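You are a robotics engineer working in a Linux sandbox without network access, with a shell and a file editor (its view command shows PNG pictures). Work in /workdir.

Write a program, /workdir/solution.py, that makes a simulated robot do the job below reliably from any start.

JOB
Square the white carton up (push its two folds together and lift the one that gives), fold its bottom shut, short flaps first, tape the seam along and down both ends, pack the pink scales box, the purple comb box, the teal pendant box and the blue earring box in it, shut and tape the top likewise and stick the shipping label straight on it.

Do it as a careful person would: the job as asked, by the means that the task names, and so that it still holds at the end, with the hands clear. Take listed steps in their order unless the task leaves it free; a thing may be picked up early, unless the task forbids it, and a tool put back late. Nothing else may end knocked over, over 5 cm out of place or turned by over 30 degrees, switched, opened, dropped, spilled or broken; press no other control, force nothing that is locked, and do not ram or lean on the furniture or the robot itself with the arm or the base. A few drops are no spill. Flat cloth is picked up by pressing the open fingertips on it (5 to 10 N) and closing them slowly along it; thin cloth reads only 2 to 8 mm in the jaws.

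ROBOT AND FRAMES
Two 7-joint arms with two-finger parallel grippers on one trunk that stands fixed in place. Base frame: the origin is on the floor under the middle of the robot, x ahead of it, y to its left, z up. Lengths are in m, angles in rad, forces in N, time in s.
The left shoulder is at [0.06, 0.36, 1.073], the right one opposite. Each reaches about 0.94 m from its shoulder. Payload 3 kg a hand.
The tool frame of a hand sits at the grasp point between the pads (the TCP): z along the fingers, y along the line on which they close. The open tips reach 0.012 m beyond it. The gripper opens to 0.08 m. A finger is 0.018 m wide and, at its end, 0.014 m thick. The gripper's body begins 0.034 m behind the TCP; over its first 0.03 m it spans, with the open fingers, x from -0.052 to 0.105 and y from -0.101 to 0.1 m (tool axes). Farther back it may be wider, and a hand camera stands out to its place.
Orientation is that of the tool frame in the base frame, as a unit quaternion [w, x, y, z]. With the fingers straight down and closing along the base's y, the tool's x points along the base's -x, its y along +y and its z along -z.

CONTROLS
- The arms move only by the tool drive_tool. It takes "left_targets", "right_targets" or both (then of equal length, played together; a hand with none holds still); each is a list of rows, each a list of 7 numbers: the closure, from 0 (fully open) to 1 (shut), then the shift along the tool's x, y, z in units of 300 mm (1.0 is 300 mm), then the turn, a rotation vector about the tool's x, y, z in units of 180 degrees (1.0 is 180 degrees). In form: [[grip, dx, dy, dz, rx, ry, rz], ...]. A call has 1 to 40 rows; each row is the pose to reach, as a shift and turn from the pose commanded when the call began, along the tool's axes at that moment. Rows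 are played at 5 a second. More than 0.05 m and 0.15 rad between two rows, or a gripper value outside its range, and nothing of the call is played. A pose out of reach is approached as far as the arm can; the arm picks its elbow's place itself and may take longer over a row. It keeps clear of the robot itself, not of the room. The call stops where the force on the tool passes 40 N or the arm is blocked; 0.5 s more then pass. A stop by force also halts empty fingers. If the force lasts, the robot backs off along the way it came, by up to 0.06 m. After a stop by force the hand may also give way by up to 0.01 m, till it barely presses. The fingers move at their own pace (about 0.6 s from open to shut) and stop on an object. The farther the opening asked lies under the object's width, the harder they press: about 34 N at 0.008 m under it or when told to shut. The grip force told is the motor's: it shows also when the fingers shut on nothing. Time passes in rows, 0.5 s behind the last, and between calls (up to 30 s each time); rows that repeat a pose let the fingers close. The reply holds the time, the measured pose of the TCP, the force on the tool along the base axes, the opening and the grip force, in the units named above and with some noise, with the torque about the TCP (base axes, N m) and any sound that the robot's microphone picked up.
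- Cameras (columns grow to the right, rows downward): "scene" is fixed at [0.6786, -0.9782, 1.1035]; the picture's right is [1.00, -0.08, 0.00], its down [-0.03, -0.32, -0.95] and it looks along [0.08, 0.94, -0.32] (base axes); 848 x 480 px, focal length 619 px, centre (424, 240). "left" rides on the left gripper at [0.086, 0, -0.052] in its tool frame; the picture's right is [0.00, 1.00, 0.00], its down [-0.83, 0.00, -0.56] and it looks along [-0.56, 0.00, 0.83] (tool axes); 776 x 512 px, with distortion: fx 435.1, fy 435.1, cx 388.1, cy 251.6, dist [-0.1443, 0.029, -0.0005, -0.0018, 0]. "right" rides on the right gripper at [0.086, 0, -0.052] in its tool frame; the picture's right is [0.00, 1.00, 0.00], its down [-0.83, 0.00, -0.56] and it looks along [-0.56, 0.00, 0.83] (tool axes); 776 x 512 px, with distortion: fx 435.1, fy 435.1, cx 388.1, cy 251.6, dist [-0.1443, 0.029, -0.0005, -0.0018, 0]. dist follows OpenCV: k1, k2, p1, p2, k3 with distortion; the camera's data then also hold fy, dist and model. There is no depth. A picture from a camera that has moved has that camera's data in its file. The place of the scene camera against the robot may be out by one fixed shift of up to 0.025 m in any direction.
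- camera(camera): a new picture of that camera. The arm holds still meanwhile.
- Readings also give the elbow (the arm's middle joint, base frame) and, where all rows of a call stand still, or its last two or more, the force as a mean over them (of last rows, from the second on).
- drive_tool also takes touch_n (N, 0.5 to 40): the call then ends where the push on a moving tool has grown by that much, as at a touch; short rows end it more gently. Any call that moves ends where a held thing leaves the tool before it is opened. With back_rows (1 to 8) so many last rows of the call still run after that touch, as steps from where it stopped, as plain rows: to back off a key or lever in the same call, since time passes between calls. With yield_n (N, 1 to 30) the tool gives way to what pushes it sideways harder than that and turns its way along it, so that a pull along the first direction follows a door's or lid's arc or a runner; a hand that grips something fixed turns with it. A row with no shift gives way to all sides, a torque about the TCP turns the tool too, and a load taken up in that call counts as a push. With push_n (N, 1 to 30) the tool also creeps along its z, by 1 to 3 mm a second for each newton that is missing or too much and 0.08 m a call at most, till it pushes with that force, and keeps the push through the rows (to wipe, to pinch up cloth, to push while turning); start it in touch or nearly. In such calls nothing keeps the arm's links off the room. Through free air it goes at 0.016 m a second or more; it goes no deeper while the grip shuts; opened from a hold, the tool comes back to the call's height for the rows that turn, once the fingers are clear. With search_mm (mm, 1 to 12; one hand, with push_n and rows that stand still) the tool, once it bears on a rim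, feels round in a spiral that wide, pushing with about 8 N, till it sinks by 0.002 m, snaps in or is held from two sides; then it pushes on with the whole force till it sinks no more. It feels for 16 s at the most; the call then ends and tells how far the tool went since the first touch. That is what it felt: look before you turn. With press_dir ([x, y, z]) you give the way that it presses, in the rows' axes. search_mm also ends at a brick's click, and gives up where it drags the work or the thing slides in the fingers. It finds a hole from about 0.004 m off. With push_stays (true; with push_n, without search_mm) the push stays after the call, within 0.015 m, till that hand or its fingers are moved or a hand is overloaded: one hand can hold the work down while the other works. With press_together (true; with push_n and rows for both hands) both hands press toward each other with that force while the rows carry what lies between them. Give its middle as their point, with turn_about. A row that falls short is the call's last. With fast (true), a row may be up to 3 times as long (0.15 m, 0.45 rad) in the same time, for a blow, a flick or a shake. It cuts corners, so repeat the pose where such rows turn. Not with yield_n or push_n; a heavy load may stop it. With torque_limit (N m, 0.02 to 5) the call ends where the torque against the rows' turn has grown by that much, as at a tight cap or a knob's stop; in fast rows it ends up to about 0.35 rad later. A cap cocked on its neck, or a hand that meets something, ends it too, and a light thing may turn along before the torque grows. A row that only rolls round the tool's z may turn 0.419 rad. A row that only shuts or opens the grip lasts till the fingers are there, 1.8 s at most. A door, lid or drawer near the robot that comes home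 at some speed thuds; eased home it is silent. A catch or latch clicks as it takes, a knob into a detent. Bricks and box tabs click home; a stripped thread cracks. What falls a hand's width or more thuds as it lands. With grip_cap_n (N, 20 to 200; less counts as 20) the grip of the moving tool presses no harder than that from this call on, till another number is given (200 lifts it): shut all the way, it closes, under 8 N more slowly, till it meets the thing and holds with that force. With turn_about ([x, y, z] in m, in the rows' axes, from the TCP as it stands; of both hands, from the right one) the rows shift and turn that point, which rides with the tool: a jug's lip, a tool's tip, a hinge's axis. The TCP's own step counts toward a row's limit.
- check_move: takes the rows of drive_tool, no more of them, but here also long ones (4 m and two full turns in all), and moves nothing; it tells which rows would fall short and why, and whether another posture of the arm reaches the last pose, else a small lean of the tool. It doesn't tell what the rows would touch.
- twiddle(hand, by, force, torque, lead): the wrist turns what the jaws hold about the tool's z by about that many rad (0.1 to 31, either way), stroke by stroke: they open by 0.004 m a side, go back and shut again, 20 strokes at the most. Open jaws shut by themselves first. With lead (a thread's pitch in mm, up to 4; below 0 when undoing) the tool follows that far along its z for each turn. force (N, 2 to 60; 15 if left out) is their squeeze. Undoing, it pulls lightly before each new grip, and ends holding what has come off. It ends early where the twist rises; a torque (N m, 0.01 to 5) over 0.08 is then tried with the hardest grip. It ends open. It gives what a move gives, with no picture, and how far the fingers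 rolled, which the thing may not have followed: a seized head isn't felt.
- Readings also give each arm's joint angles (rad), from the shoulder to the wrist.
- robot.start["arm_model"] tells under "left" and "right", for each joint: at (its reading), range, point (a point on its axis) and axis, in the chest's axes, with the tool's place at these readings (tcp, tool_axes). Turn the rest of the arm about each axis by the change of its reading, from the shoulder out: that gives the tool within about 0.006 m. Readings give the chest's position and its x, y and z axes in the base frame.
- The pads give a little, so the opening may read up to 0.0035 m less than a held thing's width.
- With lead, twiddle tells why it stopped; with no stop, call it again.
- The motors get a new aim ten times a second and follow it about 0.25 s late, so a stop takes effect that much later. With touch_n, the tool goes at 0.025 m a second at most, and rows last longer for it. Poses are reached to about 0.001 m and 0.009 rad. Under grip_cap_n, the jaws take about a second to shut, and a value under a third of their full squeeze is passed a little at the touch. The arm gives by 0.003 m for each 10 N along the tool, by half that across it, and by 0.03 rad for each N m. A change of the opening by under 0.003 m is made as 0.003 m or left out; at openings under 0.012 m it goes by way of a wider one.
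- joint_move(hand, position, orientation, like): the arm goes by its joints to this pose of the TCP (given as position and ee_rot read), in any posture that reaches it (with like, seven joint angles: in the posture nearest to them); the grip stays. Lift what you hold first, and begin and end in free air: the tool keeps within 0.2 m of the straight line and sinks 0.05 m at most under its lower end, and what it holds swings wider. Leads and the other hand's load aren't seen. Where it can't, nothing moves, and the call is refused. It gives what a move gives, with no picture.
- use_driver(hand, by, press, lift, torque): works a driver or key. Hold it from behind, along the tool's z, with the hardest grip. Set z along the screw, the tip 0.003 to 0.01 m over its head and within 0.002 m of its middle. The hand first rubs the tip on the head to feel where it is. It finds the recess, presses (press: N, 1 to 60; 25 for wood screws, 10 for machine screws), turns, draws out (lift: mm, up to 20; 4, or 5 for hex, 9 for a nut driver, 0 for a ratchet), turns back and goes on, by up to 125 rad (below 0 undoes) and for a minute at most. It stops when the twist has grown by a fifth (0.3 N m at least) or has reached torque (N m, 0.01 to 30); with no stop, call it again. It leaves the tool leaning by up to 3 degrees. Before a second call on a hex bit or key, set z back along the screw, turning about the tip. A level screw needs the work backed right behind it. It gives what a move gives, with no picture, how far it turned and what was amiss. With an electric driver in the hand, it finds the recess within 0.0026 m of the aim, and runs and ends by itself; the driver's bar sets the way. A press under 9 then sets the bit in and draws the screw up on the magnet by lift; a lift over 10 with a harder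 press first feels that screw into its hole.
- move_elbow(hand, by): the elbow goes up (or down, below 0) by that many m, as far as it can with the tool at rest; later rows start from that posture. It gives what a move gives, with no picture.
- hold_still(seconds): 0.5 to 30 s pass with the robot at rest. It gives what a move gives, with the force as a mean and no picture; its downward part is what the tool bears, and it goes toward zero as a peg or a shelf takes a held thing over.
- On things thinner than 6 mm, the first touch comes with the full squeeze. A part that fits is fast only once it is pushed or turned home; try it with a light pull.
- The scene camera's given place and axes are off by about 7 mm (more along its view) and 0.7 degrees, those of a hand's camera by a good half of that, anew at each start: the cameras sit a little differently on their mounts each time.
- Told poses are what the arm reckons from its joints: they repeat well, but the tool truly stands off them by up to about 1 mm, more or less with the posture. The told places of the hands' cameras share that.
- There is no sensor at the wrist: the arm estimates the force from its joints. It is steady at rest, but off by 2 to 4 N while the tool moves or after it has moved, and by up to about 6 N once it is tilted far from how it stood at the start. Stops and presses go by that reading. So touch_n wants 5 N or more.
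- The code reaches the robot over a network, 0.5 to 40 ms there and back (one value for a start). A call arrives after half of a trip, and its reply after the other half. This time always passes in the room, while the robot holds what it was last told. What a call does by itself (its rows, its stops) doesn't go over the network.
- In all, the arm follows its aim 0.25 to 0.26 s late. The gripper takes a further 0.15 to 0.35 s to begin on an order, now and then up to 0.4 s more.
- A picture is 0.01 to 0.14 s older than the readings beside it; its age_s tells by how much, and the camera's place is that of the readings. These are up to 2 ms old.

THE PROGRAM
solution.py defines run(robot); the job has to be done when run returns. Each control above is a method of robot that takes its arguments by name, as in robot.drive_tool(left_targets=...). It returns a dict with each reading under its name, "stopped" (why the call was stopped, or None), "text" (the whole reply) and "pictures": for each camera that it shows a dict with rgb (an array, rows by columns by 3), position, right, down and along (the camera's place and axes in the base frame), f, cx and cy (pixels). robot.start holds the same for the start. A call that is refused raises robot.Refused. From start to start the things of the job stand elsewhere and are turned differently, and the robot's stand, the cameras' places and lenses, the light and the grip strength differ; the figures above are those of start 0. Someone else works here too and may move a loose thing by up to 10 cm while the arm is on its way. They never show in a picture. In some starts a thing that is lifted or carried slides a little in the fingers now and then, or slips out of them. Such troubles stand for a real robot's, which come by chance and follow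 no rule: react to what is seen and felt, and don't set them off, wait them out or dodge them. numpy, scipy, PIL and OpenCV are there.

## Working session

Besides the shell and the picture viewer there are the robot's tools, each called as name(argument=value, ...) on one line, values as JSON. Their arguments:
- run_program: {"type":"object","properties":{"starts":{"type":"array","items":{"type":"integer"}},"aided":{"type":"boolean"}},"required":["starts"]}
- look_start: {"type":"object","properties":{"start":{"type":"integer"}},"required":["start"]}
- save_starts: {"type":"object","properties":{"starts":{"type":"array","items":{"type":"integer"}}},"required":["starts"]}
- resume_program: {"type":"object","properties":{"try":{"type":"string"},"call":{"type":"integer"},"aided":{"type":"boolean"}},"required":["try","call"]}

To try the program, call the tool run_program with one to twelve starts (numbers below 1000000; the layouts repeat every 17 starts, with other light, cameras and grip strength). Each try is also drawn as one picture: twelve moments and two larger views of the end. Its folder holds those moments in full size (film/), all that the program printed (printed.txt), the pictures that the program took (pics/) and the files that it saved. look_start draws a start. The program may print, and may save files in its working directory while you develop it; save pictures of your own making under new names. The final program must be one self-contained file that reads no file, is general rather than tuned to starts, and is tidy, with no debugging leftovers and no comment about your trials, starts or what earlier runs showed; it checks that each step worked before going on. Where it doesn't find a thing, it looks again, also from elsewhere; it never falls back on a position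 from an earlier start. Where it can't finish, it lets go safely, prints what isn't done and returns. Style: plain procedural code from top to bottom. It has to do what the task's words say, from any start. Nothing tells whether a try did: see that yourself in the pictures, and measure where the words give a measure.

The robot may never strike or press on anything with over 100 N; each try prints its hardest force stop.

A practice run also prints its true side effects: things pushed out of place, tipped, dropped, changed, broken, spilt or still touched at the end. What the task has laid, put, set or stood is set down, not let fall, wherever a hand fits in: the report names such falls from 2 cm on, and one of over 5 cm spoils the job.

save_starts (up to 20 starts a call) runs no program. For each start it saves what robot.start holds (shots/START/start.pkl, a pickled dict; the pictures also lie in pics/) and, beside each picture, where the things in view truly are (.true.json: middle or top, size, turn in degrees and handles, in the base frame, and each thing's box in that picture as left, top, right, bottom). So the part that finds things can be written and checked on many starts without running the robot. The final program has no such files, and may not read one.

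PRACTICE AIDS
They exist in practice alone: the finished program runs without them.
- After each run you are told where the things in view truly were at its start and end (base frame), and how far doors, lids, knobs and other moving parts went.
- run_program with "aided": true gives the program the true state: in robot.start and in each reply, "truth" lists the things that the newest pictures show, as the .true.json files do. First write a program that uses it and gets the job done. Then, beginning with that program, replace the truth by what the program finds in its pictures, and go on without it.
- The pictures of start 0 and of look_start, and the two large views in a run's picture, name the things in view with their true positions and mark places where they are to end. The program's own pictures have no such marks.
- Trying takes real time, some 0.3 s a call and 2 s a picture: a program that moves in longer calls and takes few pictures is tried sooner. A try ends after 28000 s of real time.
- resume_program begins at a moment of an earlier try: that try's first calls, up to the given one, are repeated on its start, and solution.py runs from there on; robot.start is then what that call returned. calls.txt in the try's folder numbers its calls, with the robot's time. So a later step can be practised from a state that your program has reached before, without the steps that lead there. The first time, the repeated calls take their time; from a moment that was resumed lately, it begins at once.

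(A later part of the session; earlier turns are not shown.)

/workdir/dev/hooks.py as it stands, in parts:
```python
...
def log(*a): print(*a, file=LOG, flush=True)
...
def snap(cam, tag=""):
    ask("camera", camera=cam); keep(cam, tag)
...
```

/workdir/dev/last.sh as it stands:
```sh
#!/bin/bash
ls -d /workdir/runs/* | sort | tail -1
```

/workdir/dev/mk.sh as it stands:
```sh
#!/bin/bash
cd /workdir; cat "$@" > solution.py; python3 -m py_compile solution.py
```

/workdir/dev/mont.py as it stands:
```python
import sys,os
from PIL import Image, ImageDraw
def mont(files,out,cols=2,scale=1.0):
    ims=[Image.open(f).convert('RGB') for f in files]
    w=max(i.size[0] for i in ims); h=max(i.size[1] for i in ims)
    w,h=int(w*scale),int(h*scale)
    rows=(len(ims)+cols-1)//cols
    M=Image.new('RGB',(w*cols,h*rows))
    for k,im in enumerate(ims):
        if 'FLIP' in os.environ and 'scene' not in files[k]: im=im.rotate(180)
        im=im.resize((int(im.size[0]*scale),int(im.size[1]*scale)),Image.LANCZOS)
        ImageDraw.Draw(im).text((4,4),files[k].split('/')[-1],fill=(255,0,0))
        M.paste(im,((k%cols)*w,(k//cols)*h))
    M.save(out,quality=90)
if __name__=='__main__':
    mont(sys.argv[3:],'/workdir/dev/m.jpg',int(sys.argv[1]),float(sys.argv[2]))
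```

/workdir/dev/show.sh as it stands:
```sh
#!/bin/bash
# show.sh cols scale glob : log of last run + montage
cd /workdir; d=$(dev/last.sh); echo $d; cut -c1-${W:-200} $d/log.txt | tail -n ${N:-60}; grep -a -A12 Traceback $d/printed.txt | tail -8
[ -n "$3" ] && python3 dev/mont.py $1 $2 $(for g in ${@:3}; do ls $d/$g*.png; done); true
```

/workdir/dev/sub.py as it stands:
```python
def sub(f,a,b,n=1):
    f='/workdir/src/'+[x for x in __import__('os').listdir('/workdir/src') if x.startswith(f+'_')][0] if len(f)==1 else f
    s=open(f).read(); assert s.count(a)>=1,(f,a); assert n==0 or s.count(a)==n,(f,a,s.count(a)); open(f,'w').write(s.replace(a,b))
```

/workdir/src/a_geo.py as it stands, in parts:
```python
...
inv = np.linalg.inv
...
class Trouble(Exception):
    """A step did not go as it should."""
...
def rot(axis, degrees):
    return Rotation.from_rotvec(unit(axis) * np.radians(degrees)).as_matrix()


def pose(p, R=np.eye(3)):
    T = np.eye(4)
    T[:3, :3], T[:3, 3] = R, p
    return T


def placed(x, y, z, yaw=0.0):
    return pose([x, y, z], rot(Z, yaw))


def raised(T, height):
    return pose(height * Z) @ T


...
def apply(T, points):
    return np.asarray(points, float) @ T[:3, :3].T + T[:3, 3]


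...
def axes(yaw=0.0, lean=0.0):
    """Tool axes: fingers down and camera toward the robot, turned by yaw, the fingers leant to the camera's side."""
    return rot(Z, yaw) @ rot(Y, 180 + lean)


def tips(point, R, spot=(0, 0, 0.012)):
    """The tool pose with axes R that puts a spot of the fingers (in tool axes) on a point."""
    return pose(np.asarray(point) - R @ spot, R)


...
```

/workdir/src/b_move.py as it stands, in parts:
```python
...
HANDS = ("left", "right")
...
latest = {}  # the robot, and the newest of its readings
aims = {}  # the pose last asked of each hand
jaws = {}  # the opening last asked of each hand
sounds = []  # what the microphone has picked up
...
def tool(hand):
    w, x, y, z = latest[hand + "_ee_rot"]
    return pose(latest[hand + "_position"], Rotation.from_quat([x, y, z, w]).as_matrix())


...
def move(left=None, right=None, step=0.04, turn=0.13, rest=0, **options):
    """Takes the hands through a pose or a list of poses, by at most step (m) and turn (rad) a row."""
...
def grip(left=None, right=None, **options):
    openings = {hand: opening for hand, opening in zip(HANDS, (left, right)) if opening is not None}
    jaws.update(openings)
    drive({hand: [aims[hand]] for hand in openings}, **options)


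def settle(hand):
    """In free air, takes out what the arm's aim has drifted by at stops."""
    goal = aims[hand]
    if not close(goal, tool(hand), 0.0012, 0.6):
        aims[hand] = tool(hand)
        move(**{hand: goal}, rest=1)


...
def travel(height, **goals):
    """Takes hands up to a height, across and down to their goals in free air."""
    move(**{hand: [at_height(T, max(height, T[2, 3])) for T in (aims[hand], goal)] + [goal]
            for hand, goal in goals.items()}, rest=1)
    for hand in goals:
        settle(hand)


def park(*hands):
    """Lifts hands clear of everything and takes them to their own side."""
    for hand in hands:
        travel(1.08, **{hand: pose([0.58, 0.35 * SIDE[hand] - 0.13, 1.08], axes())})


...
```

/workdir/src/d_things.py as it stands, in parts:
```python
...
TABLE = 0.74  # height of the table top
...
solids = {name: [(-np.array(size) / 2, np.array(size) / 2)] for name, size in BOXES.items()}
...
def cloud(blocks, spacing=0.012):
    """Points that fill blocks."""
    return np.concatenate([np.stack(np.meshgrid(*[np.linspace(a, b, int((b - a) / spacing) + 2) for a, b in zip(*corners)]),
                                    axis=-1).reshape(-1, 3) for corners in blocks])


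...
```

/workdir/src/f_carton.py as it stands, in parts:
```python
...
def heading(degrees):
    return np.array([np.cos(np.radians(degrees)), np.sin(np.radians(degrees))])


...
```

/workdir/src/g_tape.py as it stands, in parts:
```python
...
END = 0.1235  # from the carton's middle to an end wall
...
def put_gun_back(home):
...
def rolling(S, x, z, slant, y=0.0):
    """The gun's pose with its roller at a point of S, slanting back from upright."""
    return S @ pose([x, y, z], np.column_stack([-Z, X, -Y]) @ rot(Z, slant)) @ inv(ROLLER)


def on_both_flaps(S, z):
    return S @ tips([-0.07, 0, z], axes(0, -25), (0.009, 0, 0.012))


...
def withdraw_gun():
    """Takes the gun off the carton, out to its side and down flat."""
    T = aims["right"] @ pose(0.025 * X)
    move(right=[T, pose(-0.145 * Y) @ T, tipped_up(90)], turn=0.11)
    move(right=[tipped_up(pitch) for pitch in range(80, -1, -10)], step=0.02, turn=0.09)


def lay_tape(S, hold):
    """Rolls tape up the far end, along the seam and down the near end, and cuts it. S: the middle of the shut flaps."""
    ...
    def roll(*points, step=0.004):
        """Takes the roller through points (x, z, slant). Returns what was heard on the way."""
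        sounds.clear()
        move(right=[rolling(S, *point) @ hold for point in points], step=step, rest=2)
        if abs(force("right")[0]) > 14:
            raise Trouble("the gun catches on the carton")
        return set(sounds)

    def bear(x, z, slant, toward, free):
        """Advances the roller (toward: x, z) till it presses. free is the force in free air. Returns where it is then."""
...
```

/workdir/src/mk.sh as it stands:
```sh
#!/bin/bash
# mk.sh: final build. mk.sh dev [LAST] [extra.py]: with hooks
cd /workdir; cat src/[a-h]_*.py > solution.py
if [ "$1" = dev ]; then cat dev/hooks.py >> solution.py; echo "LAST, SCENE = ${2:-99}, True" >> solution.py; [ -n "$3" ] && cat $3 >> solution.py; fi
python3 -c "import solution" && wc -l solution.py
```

```bash
cd /workdir && N=170 W=200 dev/show.sh | grep "  S "
```

```text
      S dz 0.005 da -3 d 0.010 0.9 N -0.7 0.0221 []
      S dz 0.005 da -3 d 0.012 1.6 N 0.5 0.0221 []
      S dz 0.005 da -3 d 0.014 3.3 N 1.9 0.0221 []
      S dz 0.005 da -3 d 0.016 4.2 N 2.9 0.0221 []
      S dz 0.005 da -3 d 0.018 4.3 N 2.9 0.0221 []
      S dz 0.005 da -3 d 0.020 5.0 N 2.9 0.0221 []
      S up 4.1 N 3.2 0.0221 []
      S dz 0.005 da 3 d 0.010 0.7 N -0.3 0.0221 []
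      S dz 0.005 da 3 d 0.012 1.4 N -0.2 0.0221 []
      S dz 0.005 da 3 d 0.014 2.9 N 2.1 0.0221 []
      S dz 0.005 da 3 d 0.016 4.0 N 2.8 0.0221 []
      S dz 0.005 da 3 d 0.018 4.7 N 3.0 0.0221 []
      S dz 0.005 da 3 d 0.020 4.9 N 3.1 0.0221 []
      S up 4.1 N 3.2 0.0224 []
      S dz 0.005 da -6 d 0.010 2.0 N 0.4 0.0221 []
      S dz 0.005 da -6 d 0.012 1.6 N 0.6 0.0221 []
      S dz 0.005 da -6 d 0.014 2.6 N 1.9 0.0221 []
      S dz 0.005 da -6 d 0.016 3.9 N 2.9 0.0221 []
      S dz 0.005 da -6 d 0.018 3.9 N 4.0 0.0221 []
      S dz 0.005 da -6 d 0.020 4.1 N 3.7 0.0221 []
      S up 3.7 N 2.8 0.0224 []
      S dz 0.005 da 6 d 0.010 1.4 N -0.9 0.0221 []
      S dz 0.005 da 6 d 0.012 2.2 N -0.7 0.0221 []
      S dz 0.005 da 6 d 0.014 2.9 N 0.7 0.0221 []
      S dz 0.005 da 6 d 0.016 4.2 N 1.4 0.0221 []
      S dz 0.005 da 6 d 0.018 4.4 N 2.3 0.0221 []
      S dz 0.005 da 6 d 0.020 4.7 N 2.4 0.0221 []
      S up 3.7 N 2.2 0.0221 []
```

```bash
cd /workdir && cat > dev/x.py <<'E'
def run(robot):
    latest.update(robot.start, robot=robot)
    for hand in HANDS: aims[hand] = tool(hand)
    jaws.update(left=0.064, right=0); aims["left"][2,3] -= 0.003
    def show(tag):
        log("      S", tag, latest["right_position"][0], latest["right_contact_force"][0], "N %.1f" % ((free - latest["right_wrist_torque"][1]) / 0.19), latest["right_grip_force"], sounds)
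    T = aims["right"]; move(right=pose(-0.007*X) @ T, step=0.002, rest=6); free = latest["right_wrist_torque"][1]; show("free")
    for d in np.arange(0.009, 0.0215, 0.001):
        move(right=pose(-d*X) @ T, step=0.0005, rest=6); show("d %.4f" % d)
    for dz in np.arange(0.003, 0.04, 0.003):
        move(right=pose([-d, 0, dz]) @ T, step=0.002, rest=2); show("dz %.4f" % dz)
E
src/mk.sh dev 99 dev/x.py
```

```text
1305 solution.py
```

resume_program(try="059_start0", call=129)

```text
start 0: the program ran to its end; ended at 324 s after 27 calls; force stops 0; side effects: parcel back bottom is still touched; parcel front bottom is still touched; parcel gun is still touched; picture: runs/064_start0/film.png
truly, at the start (base frame, m): white carton middle [0.72, -0.217, 0.742], turned -93.0 degrees; pink scales box middle [0.696, -0.006, 0.756], turned -88.0 degrees; white carton inside top [0.676, -0.215, 0.828], turned -93.0 degrees; purple comb box middle [0.782, 0.021, 0.752], turned -83.0 degrees; teal pendant box middle [0.607, 0.011, 0.754], turned -93.0 degrees; blue earring box middle [0.684, 0.168, 0.755], turned 101.0 degrees; shipping label middle [0.897, 0.11, 0.815], turned -62.0 degrees; white carton front bottom flap middle [0.627, -0.213, 0.742], turned to 0.0 degrees (shut 90.0, open 0.0); white carton left bottom flap middle [0.632, -0.178, 0.749], turned to 0.0 degrees (shut 90.0, open 0.0); white carton back bottom flap middle [0.619, -0.382, 0.752], turned to 0.0 degrees (shut 90.0, open 0.0); white carton right bottom flap middle [0.621, -0.418, 0.745], turned to -0.0 degrees (shut 90.0, open 0.0); white carton left wall middle [0.722, -0.182, 0.749], turned to 2.0 degrees (shut 90.0, open 0.0); white carton back wall middle [0.713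, -0.387, 0.752], turned to 178.0 degrees (shut 90.0, open 0.0); white carton right wall middle [0.711, -0.422, 0.745], turned to 2.0 degrees (shut 90.0, open 0.0); white carton left top flap middle [0.812, -0.186, 0.749], turned to 0.0 degrees (shut 90.0, open 0.0); white carton front top flap middle [0.814, -0.221, 0.742], turned to 0.0 degrees (shut 90.0, open 0.0)
truly, at the end (base frame, m): white carton middle [0.642, -0.055, 0.877], turned -178.0 degrees; pink scales box middle [0.696, 0.033, 0.756], turned -88.0 degrees; white carton inside top [0.644, -0.142, 0.922], turned -178.0 degrees; purple comb box middle [0.782, 0.22, 0.752], turned -112.0 degrees; teal pendant box middle [0.607, 0.011, 0.754], turned -93.0 degrees; blue earring box middle [0.684, 0.168, 0.755], turned 101.0 degrees; shipping label middle [0.897, 0.11, 0.815], turned -62.0 degrees; teal tape gun middle [0.815, -0.141, 1.065], turned 7.0 degrees; white carton back bottom flap middle [0.647, -0.186, 0.93], turned to 87.3 degrees (shut 90.0, open 0.0); white carton front bottom flap middle [0.642, -0.099, 0.929], turned to 87.8 degrees (shut 90.0, open 0.0); white carton right wall middle [0.523, -0.146, 0.876], turned to 90.5 degrees (shut 90.0, open 0.0); white carton back wall middle [0.648, -0.229, 0.877], turned to 89.5 degrees (shut 90.0, open 0.0); white carton left bottom flap middle [0.723, -0.141, 0.925], turned to 89.6 degrees (shut 90.0, open 0.0); white carton right top flap middle [0.524, -0.145, 0.786], turned to 0.1 degrees (shut 90.0, open 0.0); white carton back top flap middle [0.649, -0.228, 0.783], turned to 1.0 degrees (shut 90.0, open 0.0); white carton front top flap middle [0.643, -0.056, 0.783], turned to 0.3 degrees (shut 90.0, open 0.0)
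truly, parts that move: white carton front bottom flap turns from 90 (shut) to 0 (open) degrees: 0 at the start, 0 to 87.8 on the way, 87.8 at the end; white carton left bottom flap turns from 90 (shut) to 0 (open) degrees: 0 at the start, 0 to 158.8 on the way, 89.6 at the end; white carton back bottom flap turns from 90 (shut) to 0 (open) degrees: 0 at the start, 0 to 89.2 on the way, 87.3 at the end; white carton right bottom flap turns from 90 (shut) to 0 (open) degrees: -0 at the start, -0.1 to 157.3 on the way, 89.6 at the end; white carton left wall turns from 90 (shut) to 0 (open) degrees: 2 at the start, 2 to 134.2 on the way, 90.5 at the end; white carton back wall turns from 90 (shut) to 0 (open) degrees: 178 at the start, 45.8 to 178 on the way, 89.5 at the end; white carton right wall turns from 90 (shut) to 0 (open) degrees: 2 at the start, 2 to 134.2 on the way, 90.5 at the end; white carton left top flap turns from 90 (shut) to 0 (open) degrees: 0 at the start, 0 to 0.1 on the way, 0.1 at the end
```

```bash
cd /workdir && N=170 W=200 dev/show.sh | grep "  S "
```

```text
      S free 0.8066 -1.9 N 0.0 34.6 []
      S d 0.0090 0.8045 -3.2 N 0.0 34.0 []
      S d 0.0100 0.8034 -2.6 N 0.1 33.9 []
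      S d 0.0110 0.8024 0.2 N 0.4 34.0 []
      S d 0.0120 0.8016 -0.5 N 1.3 34.2 []
      S d 0.0130 0.8008 -0.9 N 2.3 34.1 []
      S d 0.0140 0.7999 -2.3 N 2.9 33.7 []
      S d 0.0150 0.7993 -0.7 N 3.3 34.0 []
      S d 0.0160 0.798 0.2 N 4.2 34.0 ['rip']
      S d 0.0170 0.7973 0.7 N 4.7 34.3 ['rip']
      S d 0.0180 0.7965 1.8 N 5.0 33.8 ['rip']
      S d 0.0190 0.7955 1.8 N 5.1 33.8 ['rip']
      S d 0.0200 0.7947 2.3 N 5.4 33.8 ['rip']
      S d 0.0210 0.7941 3.0 N 5.2 34.2 ['rip']
      S dz 0.0030 0.7935 1.4 N 5.3 33.8 ['rip']
      S dz 0.0060 0.7934 1.6 N 5.2 34.3 ['rip']
      S dz 0.0090 0.793 0.8 N 5.7 33.9 ['rip']
      S dz 0.0120 0.7937 0.7 N 5.4 33.8 ['rip', 'rip']
      S dz 0.0150 0.7937 2.9 N 5.1 33.8 ['rip', 'rip']
      S dz 0.0180 0.793 1.2 N 5.3 34.0 ['rip', 'rip']
      S dz 0.0210 0.7934 0.9 N 5.2 33.7 ['rip', 'rip']
      S dz 0.0240 0.7935 -0.3 N 5.1 34.3 ['rip', 'rip']
      S dz 0.0270 0.7937 1.5 N 4.6 34.2 ['rip', 'rip']
      S dz 0.0300 0.7935 1.1 N 5.2 33.6 ['rip', 'rip']
      S dz 0.0330 0.7934 0.8 N 4.7 34.7 ['rip', 'rip', 'rip']
      S dz 0.0360 0.7935 2.3 N 4.7 34.0 ['rip', 'rip', 'rip']
      S dz 0.0390 0.7934 1.5 N 4.7 33.8 ['rip', 'rip', 'rip']
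```

```bash
cd /workdir && cat > dev/x.py <<'E'
def run(robot):
    latest.update(robot.start, robot=robot)
    for hand in HANDS: aims[hand] = tool(hand)
    jaws.update(left=0.064, right=0); aims["left"][2,3] -= 0.003
    def show(tag):
        log("      S", tag, latest["right_contact_force"][0], "N %.1f" % ((free - latest["right_wrist_torque"][1]) / 0.19), latest["right_grip_width"], sounds)
        return "rip" in sounds
    T0 = aims["right"]; P = np.array([0.789, -0.142, 0.877])
    T = pose(P + 0.005 * Z) @ pose([0, 0, 0], rot(Y, 2)) @ pose(-P) @ T0
    move(right=T, rest=2); settle("right"); free = latest["right_wrist_torque"][1]
    for d, step in ((0.022, 0.006), (0.022, 0.012), (0.022, 0.03), (0.027, 0.03), (0.032, 0.04)):
        move(right=pose(-d*X) @ T, step=step, rest=2)
        if show("d %.3f step %.3f" % (d, step)): break
        move(right=T, step=0.006, rest=1)
    move(right=pose(-0.018*X) @ T, step=0.004, rest=2); show("back")
    for dz in (0.012, 0.024, 0.036, 0.047):
        move(right=pose([-0.018, 0, dz]) @ T, step=0.004, rest=2); show("up")
E
src/mk.sh dev 99 dev/x.py
```

```text
1311 solution.py
```

resume_program(try="059_start8", call=146)

```text
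start 8: the program ran to its end; ended at 332 s after 14 calls; force stops 0; side effects: parcel back bottom is still touched; parcel front bottom is still touched; parcel gun is still touched; picture: runs/065_start8/film.png
truly, at the start (base frame, m): white carton middle [0.718, -0.184, 0.742], turned -95.0 degrees; pink scales box middle [0.653, 0.148, 0.756], turned -100.0 degrees; white carton inside top [0.673, -0.18, 0.828], turned -95.0 degrees; purple comb box middle [0.625, 0.032, 0.752], turned 15.0 degrees; teal pendant box middle [0.729, 0.29, 0.754], turned 44.0 degrees; blue earring box middle [0.768, 0.16, 0.755], turned -94.0 degrees; shipping label middle [0.75, 0.044, 0.815], turned -97.0 degrees; label feeder middle [0.775, 0.041, 0.777], turned -97.0 degrees; white carton left bottom flap middle [0.631, -0.141, 0.749], turned to 0.0 degrees (shut 90.0, open 0.0); white carton front bottom flap middle [0.624, -0.175, 0.742], turned to 0.0 degrees (shut 90.0, open 0.0); white carton back bottom flap middle [0.609, -0.345, 0.752], turned to 0.0 degrees (shut 90.0, open 0.0); white carton right bottom flap middle [0.61, -0.38, 0.745], turned to -0.0 degrees (shut 90.0, open 0.0); white carton left wall middle [0.721, -0.149, 0.749], turned to 2.0 degrees (shut 90.0, open 0.0); white carton back wall middle [0.703, -0.353, 0.752], turned to 178.0 degrees (shut 90.0, open 0.0); white carton right wall middle [0.7, -0.388, 0.745], turned to 2.0 degrees (shut 90.0, open 0.0)
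truly, at the end (base frame, m): white carton middle [0.64, -0.054, 0.876], turned -179.0 degrees; pink scales box middle [0.653, 0.148, 0.756], turned -100.0 degrees; white carton inside top [0.642, -0.141, 0.921], turned -179.0 degrees; purple comb box middle [0.625, 0.032, 0.752], turned 15.0 degrees; shipping label middle [0.75, 0.044, 0.815], turned -97.0 degrees; white carton right bottom flap middle [0.565, -0.142, 0.923], turned to 89.7 degrees (shut 90.0, open 0.0); teal tape gun middle [0.821, -0.139, 1.069], turned 1.0 degrees; white carton back bottom flap middle [0.645, -0.185, 0.928], turned to 88.7 degrees (shut 90.0, open 0.0); white carton front bottom flap middle [0.641, -0.097, 0.928], turned to 89.0 degrees (shut 90.0, open 0.0); white carton right wall middle [0.521, -0.144, 0.876], turned to 90.5 degrees (shut 90.0, open 0.0); white carton back wall middle [0.646, -0.228, 0.876], turned to 89.5 degrees (shut 90.0, open 0.0); white carton left bottom flap middle [0.722, -0.14, 0.923], turned to 89.7 degrees (shut 90.0, open 0.0); white carton right top flap middle [0.521, -0.144, 0.787], turned to 0.0 degrees (shut 90.0, open 0.0); white carton back top flap middle [0.646, -0.227, 0.783], turned to 0.8 degrees (shut 90.0, open 0.0); white carton left wall middle [0.765, -0.138, 0.876], turned to 90.5 degrees (shut 90.0, open 0.0); white carton left top flap middle [0.765, -0.138, 0.787], turned to 0.1 degrees (shut 90.0, open 0.0)
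truly, parts that move: white carton left bottom flap turns from 90 (shut) to 0 (open) degrees: 0 at the start, 0 to 89.7 on the way, 89.7 at the end; white carton front bottom flap turns from 90 (shut) to 0 (open) degrees: 0 at the start, 0 to 89 on the way, 89 at the end; white carton back bottom flap turns from 90 (shut) to 0 (open) degrees: 0 at the start, 0 to 88.7 on the way, 88.7 at the end; white carton right bottom flap turns from 90 (shut) to 0 (open) degrees: -0 at the start, -0 to 89.7 on the way, 89.7 at the end; white carton left wall turns from 90 (shut) to 0 (open) degrees: 2 at the start, 2 to 90.5 on the way, 90.5 at the end; white carton back wall turns from 90 (shut) to 0 (open) degrees: 178 at the start, 89.5 to 178 on the way, 89.5 at the end; white carton right wall turns from 90 (shut) to 0 (open) degrees: 2 at the start, 2 to 90.5 on the way, 90.5 at the end; white carton right top flap turns from 90 (shut) to 0 (open) degrees: 0 at the start, 0 to 0 on the way, 0 at the end
```

```bash
cd /workdir && N=170 W=200 dev/show.sh | grep "  S "
```

```text
      S d 0.022 step 0.006 5.2 N 2.8 0.0224 []
      S d 0.022 step 0.012 4.3 N 2.9 0.0224 []
      S d 0.022 step 0.030 3.5 N 3.2 0.0224 []
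      S d 0.027 step 0.030 5.0 N 3.6 0.0228 ['rip']
      S back 1.1 N 1.5 0.0221 ['rip']
      S up 2.0 N 0.5 0.0221 ['rip']
      S up 2.0 N 1.6 0.0221 ['rip']
      S up 1.6 N 1.6 0.0221 ['rip']
      S up 2.1 N 1.2 0.0221 ['rip']
```

```bash
cd /workdir && PYTHONPATH=dev python3 - <<'E'
from sub import sub
sub('g','''    x, _ = bear(END + 0.008, -0.05, 4, (-1, 0), free)
    if "rip" not in roll((x, -0.003, 4)):
        raise Trouble("the tape does not take on the far end")
    roll(*[(*([x - 0.011, -0.002] + 0.011 * heading(a)), 4 + a / 8) for a in (20, 40, 60, 75, 90)])
''','''    for depth in np.arange(0.004, 0.03, 0.004):  # a weak grip yields, so each try is deeper, brisker and more upright
        x, slant = END + 0.011 - depth, 5 - 300 * depth
        roll((END + 0.02, -0.05, slant), step=0.01)
        if "rip" in roll((x, -0.05, slant), step=2 * depth):
            break
    else:
        raise Trouble("the tape does not take on the far end")
    x -= 0.002
    roll((x, -0.003, slant))
    roll(*[(min(x, END - 0.006 + 0.011 * heading(a)[0]), 0.011 * heading(a)[1] - 0.002, slant + (15 - slant) * a / 90)
           for a in (20, 40, 60, 75, 90)])
''')
E
cat > dev/x.py <<'E'
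_move0 = move
def move(*a, **k):
    r = _move0(*a, **k)
    if k.get("right") is not None: log("      S", latest["right_wrist_torque"][1], latest["right_grip_width"])
    return r
def run(robot):
    latest.update(robot.start, robot=robot)
    for hand in HANDS: aims[hand] = tool(hand)
    jaws.update(left=0.064, right=0); aims["left"][2,3] -= 0.003
    S = placed(0.6435, -0.1424, 0.9295, 1.4)
    hold = inv(rolling(S, END + 0.022, -0.05, 4)) @ tool("right")
    try: lay_tape(S, hold)
    except Trouble as e: log("TROUBLE", e)
    snap("scene", "a"); snap("right", "a")
E
src/mk.sh dev 99 dev/x.py
```

```text
1315 solution.py
```

resume_program(try="059_start8", call=146, aided=true)

```text
start 8: the program ran to its end; ended at 333 s after 17 calls; force stops 0; side effects: parcel back bottom is still touched; parcel front bottom is still touched; parcel gun is still touched; picture: runs/066_start8/film.png
truly, at the start (base frame, m): white carton middle [0.718, -0.184, 0.742], turned -95.0 degrees; pink scales box middle [0.653, 0.148, 0.756], turned -100.0 degrees; white carton inside top [0.673, -0.18, 0.828], turned -95.0 degrees; purple comb box middle [0.625, 0.032, 0.752], turned 15.0 degrees; teal pendant box middle [0.729, 0.29, 0.754], turned 44.0 degrees; blue earring box middle [0.768, 0.16, 0.755], turned -94.0 degrees; shipping label middle [0.75, 0.044, 0.815], turned -97.0 degrees; label feeder middle [0.775, 0.041, 0.777], turned -97.0 degrees; white carton left bottom flap middle [0.631, -0.141, 0.749], turned to 0.0 degrees (shut 90.0, open 0.0); white carton front bottom flap middle [0.624, -0.175, 0.742], turned to 0.0 degrees (shut 90.0, open 0.0); white carton back bottom flap middle [0.609, -0.345, 0.752], turned to 0.0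 degrees (shut 90.0, open 0.0); white carton right bottom flap middle [0.61, -0.38, 0.745], turned to -0.0 degrees (shut 90.0, open 0.0); white carton left wall middle [0.721, -0.149, 0.749], turned to 2.0 degrees (shut 90.0, open 0.0); white carton back wall middle [0.703, -0.353, 0.752], turned to 178.0 degrees (shut 90.0, open 0.0); white carton right wall middle [0.7, -0.388, 0.745], turned to 2.0 degrees (shut 90.0, open 0.0)
truly, at the end (base frame, m): white carton middle [0.64, -0.054, 0.876], turned -179.0 degrees; white carton inside top [0.642, -0.141, 0.921], turned -179.0 degrees; purple comb box middle [0.625, 0.032, 0.752], turned 15.0 degrees; white carton right bottom flap middle [0.564, -0.143, 0.923], turned to 89.7 degrees (shut 90.0, open 0.0); white carton back bottom flap middle [0.645, -0.185, 0.928], turned to 89.0 degrees (shut 90.0, open 0.0); white carton front bottom flap middle [0.641, -0.098, 0.928], turned to 89.2 degrees (shut 90.0, open 0.0); teal tape gun middle [0.818, -0.14, 1.01], turned -7.0 degrees; white carton right wall middle [0.521, -0.144, 0.876], turned to 90.5 degrees (shut 90.0, open 0.0); white carton back wall middle [0.646, -0.228, 0.876], turned to 89.5 degrees (shut 90.0, open 0.0); white carton left bottom flap middle [0.722, -0.14, 0.923], turned to 89.7 degrees (shut 90.0, open 0.0); white carton right top flap middle [0.521, -0.144, 0.787], turned to 0.0 degrees (shut 90.0, open 0.0); white carton left wall middle [0.765, -0.138, 0.876], turned to 90.5 degrees (shut 90.0, open 0.0); white carton back top flap middle [0.646, -0.227, 0.783], turned to 1.1 degrees (shut 90.0, open 0.0); white carton left top flap middle [0.765, -0.138, 0.787], turned to 0.1 degrees (shut 90.0, open 0.0); label feeder middle [0.775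, 0.041, 0.777], turned -97.0 degrees; carton leaflet middle [1.085, -0.211, 0.873], turned -82.0 degrees
truly, parts that move: white carton left bottom flap turns from 90 (shut) to 0 (open) degrees: 0 at the start, 0 to 89.7 on the way, 89.7 at the end; white carton front bottom flap turns from 90 (shut) to 0 (open) degrees: 0 at the start, 0 to 89.2 on the way, 89.2 at the end; white carton back bottom flap turns from 90 (shut) to 0 (open) degrees: 0 at the start, 0 to 89 on the way, 89 at the end; white carton right bottom flap turns from 90 (shut) to 0 (open) degrees: -0 at the start, -0 to 89.7 on the way, 89.7 at the end; white carton left wall turns from 90 (shut) to 0 (open) degrees: 2 at the start, 2 to 90.5 on the way, 90.5 at the end; white carton back wall turns from 90 (shut) to 0 (open) degrees: 178 at the start, 89.5 to 178 on the way, 89.5 at the end; white carton right wall turns from 90 (shut) to 0 (open) degrees: 2 at the start, 2 to 90.5 on the way, 90.5 at the end; white carton right top flap turns from 90 (shut) to 0 (open) degrees: 0 at the start, 0 to 0 on the way, 0 at the end
```

```bash
cd /workdir && N=170 W=200 dev/show.sh 2 1 v00 | sed 's/C\[[^;]*;\?//' | tr '\n' ' ' | sed 's/ \([0-9]* t[0-9][0-9][0-9]\)/\n\1/g; s/  */ /g' | cut -c1-190
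```

```text
/workdir/runs/066_start8
1 t314 lay_tape/roll:1013 r[811, -143, 1070] F[0, 1, -5] w22 e-36,123 = pink[.653 .148 .756] y-100.0 t0; purple[.625 .032 .752] y15.0 t0; gun[.832 -.139 1.02] y-4.0 t90; label[.75 .044 .815]
2 t315 lay_tape/roll:1013 r[810, -143, 1071] F[0, 1, -5] w22 e-36,123 = gun[.831 -.139 1.021] y-4.0 t90 S 0.27 0.0221
3 t316 lay_tape/roll:1013 r[797, -144, 1071] F[3, 1, -5] w22 e-36,125 = gun[.819 -.14 1.021] y-7.0 t89 S 0.01 0.0221
4 t318 lay_tape/roll:1013 r[814, -143, 1070] F[0, 2, -6] w22 e-36,122 = gun[.833 -.139 1.02] y-12.0 t89 S 0.25 0.0221
5 t319 lay_tape/roll:1013 r[797, -143, 1070] F[4, 2, -4] w22 e-36,124 = gun[.819 -.14 1.02] y-4.0 t90 S -0.27 0.0221
6 t320 lay_tape/roll:1013 r[817, -143, 1070] F[0, 0, -4] w22 e-36,122 = gun[.835 -.14 1.018] y-22.0 t89 S 0.31 0.0221
7 t322 lay_tape/roll:1013 r[797, -143, 1070] F[4, 2, -5] w22 e-36,124 = gun[.818 -.14 1.019] y-4.0 t90 S -0.33 0.0224
8 t323 lay_tape/roll:1013 r[820, -143, 1069] F[1, 2, -3] w22 e-36,121 = gun[.838 -.139 1.016] y-59.0 t89 S 0.3 0.0221
9 t324 lay_tape/roll:1013 r[796, -143, 1069] F[4, 3, -4] w23 e-36,124 = gun[.818 -.14 1.018] y-5.0 t89 S -0.42 0.0228
10 t326 lay_tape/roll:1013 r[825, -143, 1068] F[-1, 2, -5] w22 e-36,120 = gun[.841 -.139 1.014] y-148.0 t90 S 0.13 0.0221
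11 t327 lay_tape/roll:1013 r[796, -144, 1069] F[5, 2, -4] w23 e-37,124 = gun[.818 -.14 1.016] y-3.0 t90 S -0.56 0.0231
12 t329 lay_tape/roll:1013 r[829, -143, 1068] F[0, 1, -5] w22 e-36,119 = gun[.844 -.14 1.012] y-164.0 t89 S 0.34 0.0221
13 t330 lay_tape/roll:1013 r[797, -144, 1067] F[6, 2, -5] w23 e-37,124 = gun[.818 -.14 1.012] y-6.0 t89 S -0.39 0.0234
14 t332 lay_tape/roll:1013 r[834, -142, 1066] F[1, 2, -4] w22 e-36,118 = gun[.847 -.139 1.008] y-173.0 t90 S 0.24 0.0221
15 t333 lay_tape/roll:1013 r[796, -143, 1066] F[6, 2, -4] w24 e-36,124 = gun[.818 -.14 1.01] y-7.0 t89 S -0.41 0.0238 TROUBLE the tape does not take on the far end pic v001_scene_a pic v002_
```

```bash
cd /workdir && cat > dev/x.py <<'E'
def run(robot):
    latest.update(robot.start, robot=robot)
    for hand in HANDS: aims[hand] = tool(hand)
    jaws.update(left=0.064, right=0); aims["left"][2,3] -= 0.003
    S = placed(0.6435, -0.1424, 0.9295, 1.4)
    hold = inv(rolling(S, END + 0.022, -0.05, 4)) @ tool("right")
    def show(tag):
        g = D["T"].get("teal tape gun"); a = None
        if g: d = np.subtract(g["handles"][0], g["centre"]); a = round(np.degrees(np.arctan2(-d[0], d[2])) - 10.5, 1)
        log("      S", tag, a, np.round(latest["right_contact_force"], 1), latest["right_wrist_torque"], latest["right_grip_width"], latest["right_joint angles"])
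    park("left")
    move(right=rolling(S, END + 0.022, 0.06, 4) @ hold); move(right=rolling(S, 0, 0.06, 4) @ hold, rest=2); show(4)
    for a in (-30, -15, 4, 30, 45, 56):
        move(right=rolling(S, 0, 0.06, a) @ hold, turn=0.08, rest=3); show(a)
    for a in (56, 70, 85, 100, 110):
        move(right=rolling(S, -END - 0.025, 0.02, a) @ hold, turn=0.08, step=0.02, rest=3); show(a)
    snap("scene", "a"); snap("right", "a")
E
src/mk.sh dev 99 dev/x.py
```

```text
1318 solution.py
```

resume_program(try="059_start8", call=146, aided=true)

```text
start 8: the program crashed; ended at 337 s after 12 calls; force stops 0; side effects: parcel gun is still touched; picture: runs/067_start8/film.png
truly, at the start (base frame, m): white carton middle [0.718, -0.184, 0.742], turned -95.0 degrees; pink scales box middle [0.653, 0.148, 0.756], turned -100.0 degrees; white carton inside top [0.673, -0.18, 0.828], turned -95.0 degrees; purple comb box middle [0.625, 0.032, 0.752], turned 15.0 degrees; teal pendant box middle [0.729, 0.29, 0.754], turned 44.0 degrees; blue earring box middle [0.768, 0.16, 0.755], turned -94.0 degrees; shipping label middle [0.75, 0.044, 0.815], turned -97.0 degrees; label feeder middle [0.775, 0.041, 0.777], turned -97.0 degrees; white carton left bottom flap middle [0.631, -0.141, 0.749], turned to 0.0 degrees (shut 90.0, open 0.0); white carton front bottom flap middle [0.624, -0.175, 0.742], turned to 0.0 degrees (shut 90.0, open 0.0); white carton back bottom flap middle [0.609, -0.345, 0.752], turned to 0.0 degrees (shut 90.0, open 0.0); white carton right bottom flap middle [0.61, -0.38, 0.745], turned to -0.0 degrees (shut 90.0, open 0.0); white carton left wall middle [0.721, -0.149, 0.749], turned to 2.0 degrees (shut 90.0, open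 0.0); white carton back wall middle [0.703, -0.353, 0.752], turned to 178.0 degrees (shut 90.0, open 0.0); white carton right wall middle [0.7, -0.388, 0.745], turned to 2.0 degrees (shut 90.0, open 0.0)
truly, at the end (base frame, m): pink scales box middle [0.653, 0.148, 0.756], turned -100.0 degrees; purple comb box middle [0.625, 0.032, 0.752], turned 15.0 degrees; teal pendant box middle [0.729, 0.29, 0.754], turned 44.0 degrees; blue earring box middle [0.768, 0.16, 0.755], turned -94.0 degrees; shipping label middle [0.75, 0.044, 0.815], turned -97.0 degrees; teal tape gun middle [0.405, -0.151, 1.063], turned 1.0 degrees; label feeder middle [0.775, 0.041, 0.777], turned -97.0 degrees
truly, parts that move: white carton left bottom flap turns from 90 (shut) to 0 (open) degrees: 0 at the start, 0 to 89.7 on the way, 87.7 at the end; white carton front bottom flap turns from 90 (shut) to 0 (open) degrees: 0 at the start, 0 to 88.7 on the way, 52.1 at the end; white carton back bottom flap turns from 90 (shut) to 0 (open) degrees: 0 at the start, 0 to 88.4 on the way, 51.8 at the end; white carton right bottom flap turns from 90 (shut) to 0 (open) degrees: -0 at the start, -0 to 89.7 on the way, 87.7 at the end; white carton left wall turns from 90 (shut) to 0 (open) degrees: 2 at the start, 2 to 90.5 on the way, 89.6 at the end; white carton back wall turns from 90 (shut) to 0 (open) degrees: 178 at the start, 89.5 to 178 on the way, 90.4 at the end; white carton right wall turns from 90 (shut) to 0 (open) degrees: 2 at the start, 2 to 90.5 on the way, 90.3 at the end; white carton right top flap turns from 90 (shut) to 0 (open) degrees: 0 at the start, 0 to 0 on the way, 0 at the end
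Traceback (most recent call last):
  File "solution.py", line 1317, in run
    move(right=rolling(S, -END - 0.025, 0.02, a) @ hold, turn=0.08, step=0.02, rest=3); show(a)
    ~~~~^^^^^^^^^^^^^^^^^^^^^^^^^^^^^^^^^^^^^^^^^^^^^^^^^^^^^^^^^^^^^^^^^^^^^^^^^^^^^^
  File "solution.py", line 159, in move
    return drive({hand: path + path[-1:] * rest for hand, path in paths.items()}, **options)
  File "solution.py", line 145, in drive
    raise Trouble(f"the arm stopped: {stop or 'a pose is out of reach'}")
<run_path>.Trouble: the arm stopped: a pose is out of reach
```

```bash
cd /workdir && N=170 W=200 dev/show.sh 2 1 v00 | grep "  S \|rror\|stop"
```

```text
      S 4 4.1 [ 0.4  1.1 -3.4] [-0.08, 0.43, 0.37] 0.0221 [-0.091, 0.213, 0.145, 1.826, 1.346, 1.41, 1.056]
      S -30 -30.1 [ 0.8  1.7 -3.4] [-0.24, 0.11, 0.38] 0.0221 [-0.068, 0.696, 0.133, 1.227, 1.253, 1.567, 1.747]
      S -15 -14.8 [ 1.3  2.4 -4.9] [0.04, 0.22, 0.23] 0.0221 [-0.084, 0.473, 0.143, 1.499, 1.272, 1.496, 1.454]
      S 4 4.1 [ 0.5  1.9 -4. ] [0.05, 0.24, 0.24] 0.0221 [-0.101, 0.215, 0.157, 1.826, 1.344, 1.41, 1.052]
      S 30 30.2 [ 1.4  1.6 -4.5] [0.22, 0.44, 0.46] 0.0221 [-0.103, -0.079, 0.161, 2.217, 1.482, 1.337, 0.496]
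      S 45 44.8 [ 1.7  2.1 -4. ] [0.04, 0.51, 0.4] 0.0221 [-0.094, -0.194, 0.155, 2.409, 1.578, 1.325, 0.147]
      S 56 55.4 [ 1.   2.6 -3.4] [0.09, 0.48, 0.3] 0.0221 [-0.086, -0.244, 0.15, 2.532, 1.651, 1.33, -0.126]
      S 56 55.4 [ 0.   2.  -4.8] [0.24, 0.44, 0.25] 0.0221 [-0.026, -0.695, 0.127, 3.005, 1.696, 1.354, -0.147]
    raise Trouble(f"the arm stopped: {stop or 'a pose is out of reach'}")
<run_path>.Trouble: the arm stopped: a pose is out of reachls: cannot access '/workdir/runs/067_start8/v00*.png': No such file or directory
Traceback (most recent call last):
  File "/workdir/dev/mont.py", line 16, in <module>
    mont(sys.argv[3:],'/workdir/dev/m.jpg',int(sys.argv[1]),float(sys.argv[2]))
    ~~~~^^^^^^^^^^^^^^^^^^^^^^^^^^^^^^^^^^^^^^^^^^^^^^^^^^^^^^^^^^^^^^^^^^^^^^^
  File "/workdir/dev/mont.py", line 5, in mont
    w=max(i.size[0] for i in ims); h=max(i.size[1] for i in ims)
ValueError: max() iterable argument is empty
```

```bash
cd /workdir && cat > dev/x.py <<'E'
def tipped_up(pitch):
    G = pose([0.74, -0.48 + pitch / 2000, 0], rot(Z, -80 - pitch / 9) @ rot(Y, pitch))
    return raised(G, TABLE + 0.002 - apply(G, cloud(solids["gun"], 1))[:, 2].min()) @ GRIP
def run(robot):
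    global GRIP
    latest.update(robot.start, robot=robot)
    for hand in HANDS: aims[hand] = tool(hand)
    jaws.update(left=0.064, right=0.05); aims["left"][2,3] -= 0.003
    S = placed(0.6435, -0.1424, 0.9295, 1.4)
    def show(tag):
        g = D["T"].get("teal tape gun")
        log("      S", tag, latest["right_contact_force"], "N %.1f" % ((free - latest["right_wrist_torque"][1]) / 0.19), latest["right_grip_width"], sounds, g and (g["centre"], g["tilt"]))
        return "rip" in sounds
    free = 0
    GRIP = pose([-0.05, -0.0165, 0], axes(0, 20))
    G = placed(0.767, -0.590, 0.769, 22)
    travel(0.98, right=raised(G @ GRIP, 0.06)); show("over")
    move(right=G @ GRIP, step=0.004, rest=2, touch_n=8); show("down")
    grip(right=0); show("grip")
    move(right=[raised(aims["right"], 0.002), tipped_up(0)], step=0.02, turn=0.09); show("flat")
    move(right=[tipped_up(pitch) for pitch in range(0, 91, 10)], step=0.02, turn=0.09); show("up")
    move(right=[rolling(S, END + 0.022, TABLE + 0.03 - S[2, 3], 4, y) @ GRIP for y in (-0.16, 0)], step=0.03, rest=2); show("behind")
    move(right=rolling(S, END + 0.022, -0.05, 4) @ GRIP, rest=2); settle("right"); free = latest["right_wrist_torque"][1]; show("free")
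    snap("scene", "a"); snap("right", "a")
    for d in np.arange(0.012, 0.027, 0.002):
        move(right=rolling(S, END + 0.022 - d, -0.05, 4) @ GRIP, step=0.002, rest=2); show("d %.3f" % d)
    snap("scene", "b"); snap("right", "b")
E
src/mk.sh dev 99 dev/x.py
```

```text
1328 solution.py
```

resume_program(try="059_start8", call=129, aided=true)

```text
start 8: the program ran to its end; ended at 318 s after 19 calls; force stops 0; side effects: parcel back bottom is still touched; parcel front bottom is still touched; parcel gun is still touched; picture: runs/068_start8/film.png
truly, at the start (base frame, m): white carton middle [0.718, -0.184, 0.742], turned -95.0 degrees; pink scales box middle [0.653, 0.148, 0.756], turned -100.0 degrees; white carton inside top [0.673, -0.18, 0.828], turned -95.0 degrees; purple comb box middle [0.625, 0.032, 0.752], turned 15.0 degrees; teal pendant box middle [0.729, 0.29, 0.754], turned 44.0 degrees; blue earring box middle [0.768, 0.16, 0.755], turned -94.0 degrees; shipping label middle [0.75, 0.044, 0.815], turned -97.0 degrees; label feeder middle [0.775, 0.041, 0.777], turned -97.0 degrees; white carton left bottom flap middle [0.631, -0.141, 0.749], turned to 0.0 degrees (shut 90.0, open 0.0); white carton front bottom flap middle [0.624, -0.175, 0.742], turned to 0.0 degrees (shut 90.0, open 0.0); white carton back bottom flap middle [0.609, -0.345, 0.752], turned to 0.0 degrees (shut 90.0, open 0.0); white carton right bottom flap middle [0.61, -0.38, 0.745], turned to -0.0 degrees (shut 90.0, open 0.0); white carton left wall middle [0.721, -0.149, 0.749], turned to 2.0 degrees (shut 90.0, open 0.0); white carton back wall middle [0.703, -0.353, 0.752], turned to 178.0 degrees (shut 90.0, open 0.0); white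 carton right wall middle [0.7, -0.388, 0.745], turned to 2.0 degrees (shut 90.0, open 0.0)
truly, at the end (base frame, m): white carton middle [0.625, -0.038, 0.876], turned -170.0 degrees; pink scales box middle [0.653, 0.148, 0.756], turned -100.0 degrees; white carton inside top [0.641, -0.124, 0.921], turned -170.0 degrees; purple comb box middle [0.625, 0.032, 0.752], turned 15.0 degrees; teal pendant box middle [0.729, 0.29, 0.754], turned 44.0 degrees; blue earring box middle [0.768, 0.16, 0.755], turned -94.0 degrees; shipping label middle [0.75, 0.045, 0.815], turned -97.0 degrees; white carton right bottom flap middle [0.561, -0.14, 0.923], turned to 89.7 degrees (shut 90.0, open 0.0); white carton back bottom flap middle [0.644, -0.168, 0.928], turned to 88.2 degrees (shut 90.0, open 0.0); teal tape gun middle [0.809, -0.136, 1.023], turned 7.0 degrees; white carton front bottom flap middle [0.633, -0.081, 0.928], turned to 88.9 degrees (shut 90.0, open 0.0); white carton right wall middle [0.519, -0.146, 0.876], turned to 88.3 degrees (shut 90.0, open 0.0); white carton back wall middle [0.652, -0.21, 0.876], turned to 91.7 degrees (shut 90.0, open 0.0); white carton left bottom flap middle [0.716, -0.109, 0.923], turned to 89.7 degrees (shut 90.0, open 0.0); white carton right top flap middle [0.519, -0.146, 0.787], turned to 0.0 degrees (shut 90.0, open 0.0); white carton back top flap middle [0.652, -0.21, 0.783], turned to 0.3 degrees (shut 90.0, open 0.0)
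truly, parts that move: white carton left bottom flap turns from 90 (shut) to 0 (open) degrees: 0 at the start, 0 to 161.2 on the way, 89.7 at the end; white carton front bottom flap turns from 90 (shut) to 0 (open) degrees: 0 at the start, 0 to 90.3 on the way, 88.9 at the end; white carton back bottom flap turns from 90 (shut) to 0 (open) degrees: 0 at the start, -0.1 to 90.3 on the way, 88.2 at the end; white carton right bottom flap turns from 90 (shut) to 0 (open) degrees: -0 at the start, -0 to 158 on the way, 89.7 at the end; white carton left wall turns from 90 (shut) to 0 (open) degrees: 2 at the start, 2 to 134.3 on the way, 88.3 at the end; white carton back wall turns from 90 (shut) to 0 (open) degrees: 178 at the start, 45.7 to 178 on the way, 91.7 at the end; white carton right wall turns from 90 (shut) to 0 (open) degrees: 2 at the start, 2 to 134.3 on the way, 88.3 at the end; white carton right top flap turns from 90 (shut) to 0 (open) degrees: -0 at the start, -0 to -0 on the way, 0 at the end
```

```bash
cd /workdir && N=170 W=200 dev/show.sh 2 0.8 v00 | grep "  S \|rror\|stop\|TOUCH"
```

```text
      S over [1.1, -0.1, 0.6] N -0.8 0.0502 [] ([0.768, -0.59, 0.769], 0)
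      S down [-0.7, -0.7, 2.1] N 0.1 0.0502 [] ([0.768, -0.59, 0.769], 0)
      S grip [-0.6, -0.6, 2.3] N -0.2 0.0221 [] ([0.768, -0.589, 0.769], 0)
      S flat [0.6, -0.8, -0.8] N -0.1 0.0221 [] ([0.741, -0.482, 0.769], 0)
      S up [-0.7, 3.2, -0.1] N -2.4 0.0221 [] ([0.741, -0.434, 0.893], 90)
      S behind [0.5, -10.3, 5.4] N -5.4 0.0221 [] ([0.83, -0.142, 0.916], 88)
      S free [0.5, 2.2, -3.6] N 0.0 0.0221 [] ([0.831, -0.135, 1.021], 90)
      S d 0.012 [2.0, 2.9, -3.3] N 0.7 0.0221 [] ([0.82, -0.136, 1.021], 90)
      S d 0.014 [2.5, 2.6, -2.8] N 2.5 0.0221 [] ([0.818, -0.136, 1.022], 90)
      S d 0.016 [2.9, 2.3, -3.2] N 2.7 0.0221 [] ([0.816, -0.136, 1.022], 90)
      S d 0.018 [3.3, 2.6, -3.0] N 2.9 0.0221 [] ([0.815, -0.136, 1.022], 90)
      S d 0.020 [3.4, 2.6, -3.7] N 3.7 0.0224 [] ([0.814, -0.136, 1.022], 90)
      S d 0.022 [3.6, 2.7, -3.4] N 3.7 0.0224 [] ([0.812, -0.136, 1.022], 91)
      S d 0.024 [3.9, 2.3, -3.6] N 3.7 0.0224 [] ([0.811, -0.136, 1.022], 91)
      S d 0.026 [4.3, 2.2, -3.5] N 4.3 0.0228 [] ([0.809, -0.136, 1.023], 91)
```

```bash
cd /workdir && cat > dev/x.py <<'E'
def run(robot):
    latest.update(robot.start, robot=robot)
    for hand in HANDS: aims[hand] = tool(hand)
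    jaws.update(left=0.064, right=0); aims["left"][2,3] -= 0.003
    S = placed(0.6435, -0.1424, 0.9295, 1.4)
    hold = inv(rolling(S, END + 0.022, -0.055, 4)) @ tool("right")
    def roll(*points, step=0.004):
        sounds.clear()
        move(right=[rolling(S, *point) @ hold for point in points], step=step, rest=2)
        g = D["T"].get("teal tape gun"); a = None
        if g: d = np.subtract(g["handles"][0], g["centre"]); a = round(np.degrees(np.arctan2(-d[0], d[2])) - 10.5, 1)
        log("      S", np.round(points[-1], 3), a, latest["right_contact_force"][::2], latest["right_wrist_torque"][1], latest["right_grip_width"], sounds)
        return set(sounds)
    def on_left_flap(y, z):
        return S @ tips([0, y, z], axes(-90, -35), (0.009, 0, 0.012))
    roll((END + 0.022, 0.004, 4), step=0.02); roll((END + 0.022, -0.004, 25), step=0.02)
    for d in np.arange(0.012, 0.03, 0.002):
        if "rip" in roll((END + 0.022 - d, -0.004, 25), step=0.002): break
    x = END + 0.022 - d
    roll((x, -0.012, 12)); roll((x, -0.025, 4)); roll((x, -0.04, 2)); roll((x, -0.052, 2)); roll((x, -0.03, 2)); roll((x, -0.003, 4))
    roll(*[(min(x, END - 0.006 + 0.011 * heading(a)[0]), 0.011 * heading(a)[1] - 0.002, 4 + a / 8) for a in (20, 40, 60, 75, 90)])
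    z = 0.007
    roll((END - 0.012, z, 15)); roll((0.07, z, 15))
    move(left=[on_both_flaps(S, 0.02), pose([0, 0.16, 0.03]) @ on_both_flaps(S, 0.02)], step=0.02)
    grip(left=0.08)
    move(left=[on_left_flap(0.12, 0.06), on_left_flap(0.062, 0.01)])
    move(left=on_left_flap(0.062, -0.008), step=0.002, rest=2)
    for x, slant in ((0, 35), (-0.06, 42), (0.003 - END, 48)): roll((x, z - 0.001, slant), step=0.006)
    roll(*[(x - END, z, 54) for x, z in ((-0.003, 0.007), (-0.008, 0.003), (-0.012, -0.003), (-0.014, -0.008))], step=0.002)
    for x in np.arange(-0.008, 0.0061, 0.002): roll((x - END, -0.008, 56), step=0.002)
    for z in (-0.02, -0.033, -0.046, -0.06): roll((x - END, z, 56))
    for slant in (45, 40, 35, 30):
        if "snap" in roll((x - END - 0.003, -0.06, slant), step=0.008): break
    snap("scene", "a")
    withdraw_gun(); put_gun_back(placed(0.767, -0.590, 0.769, 22)); snap("scene", "b")
    travel(1.1, left=S @ pose([-0.12, 0, 0.17], axes())); snap("left", "c"); park("left")
    travel(1.1, right=tips(apply(S, [END + 0.02, -0.17, 0.02]), axes(-60, 70))); snap("right", "d")
E
src/mk.sh dev 99 dev/x.py
```

```text
1338 solution.py
```

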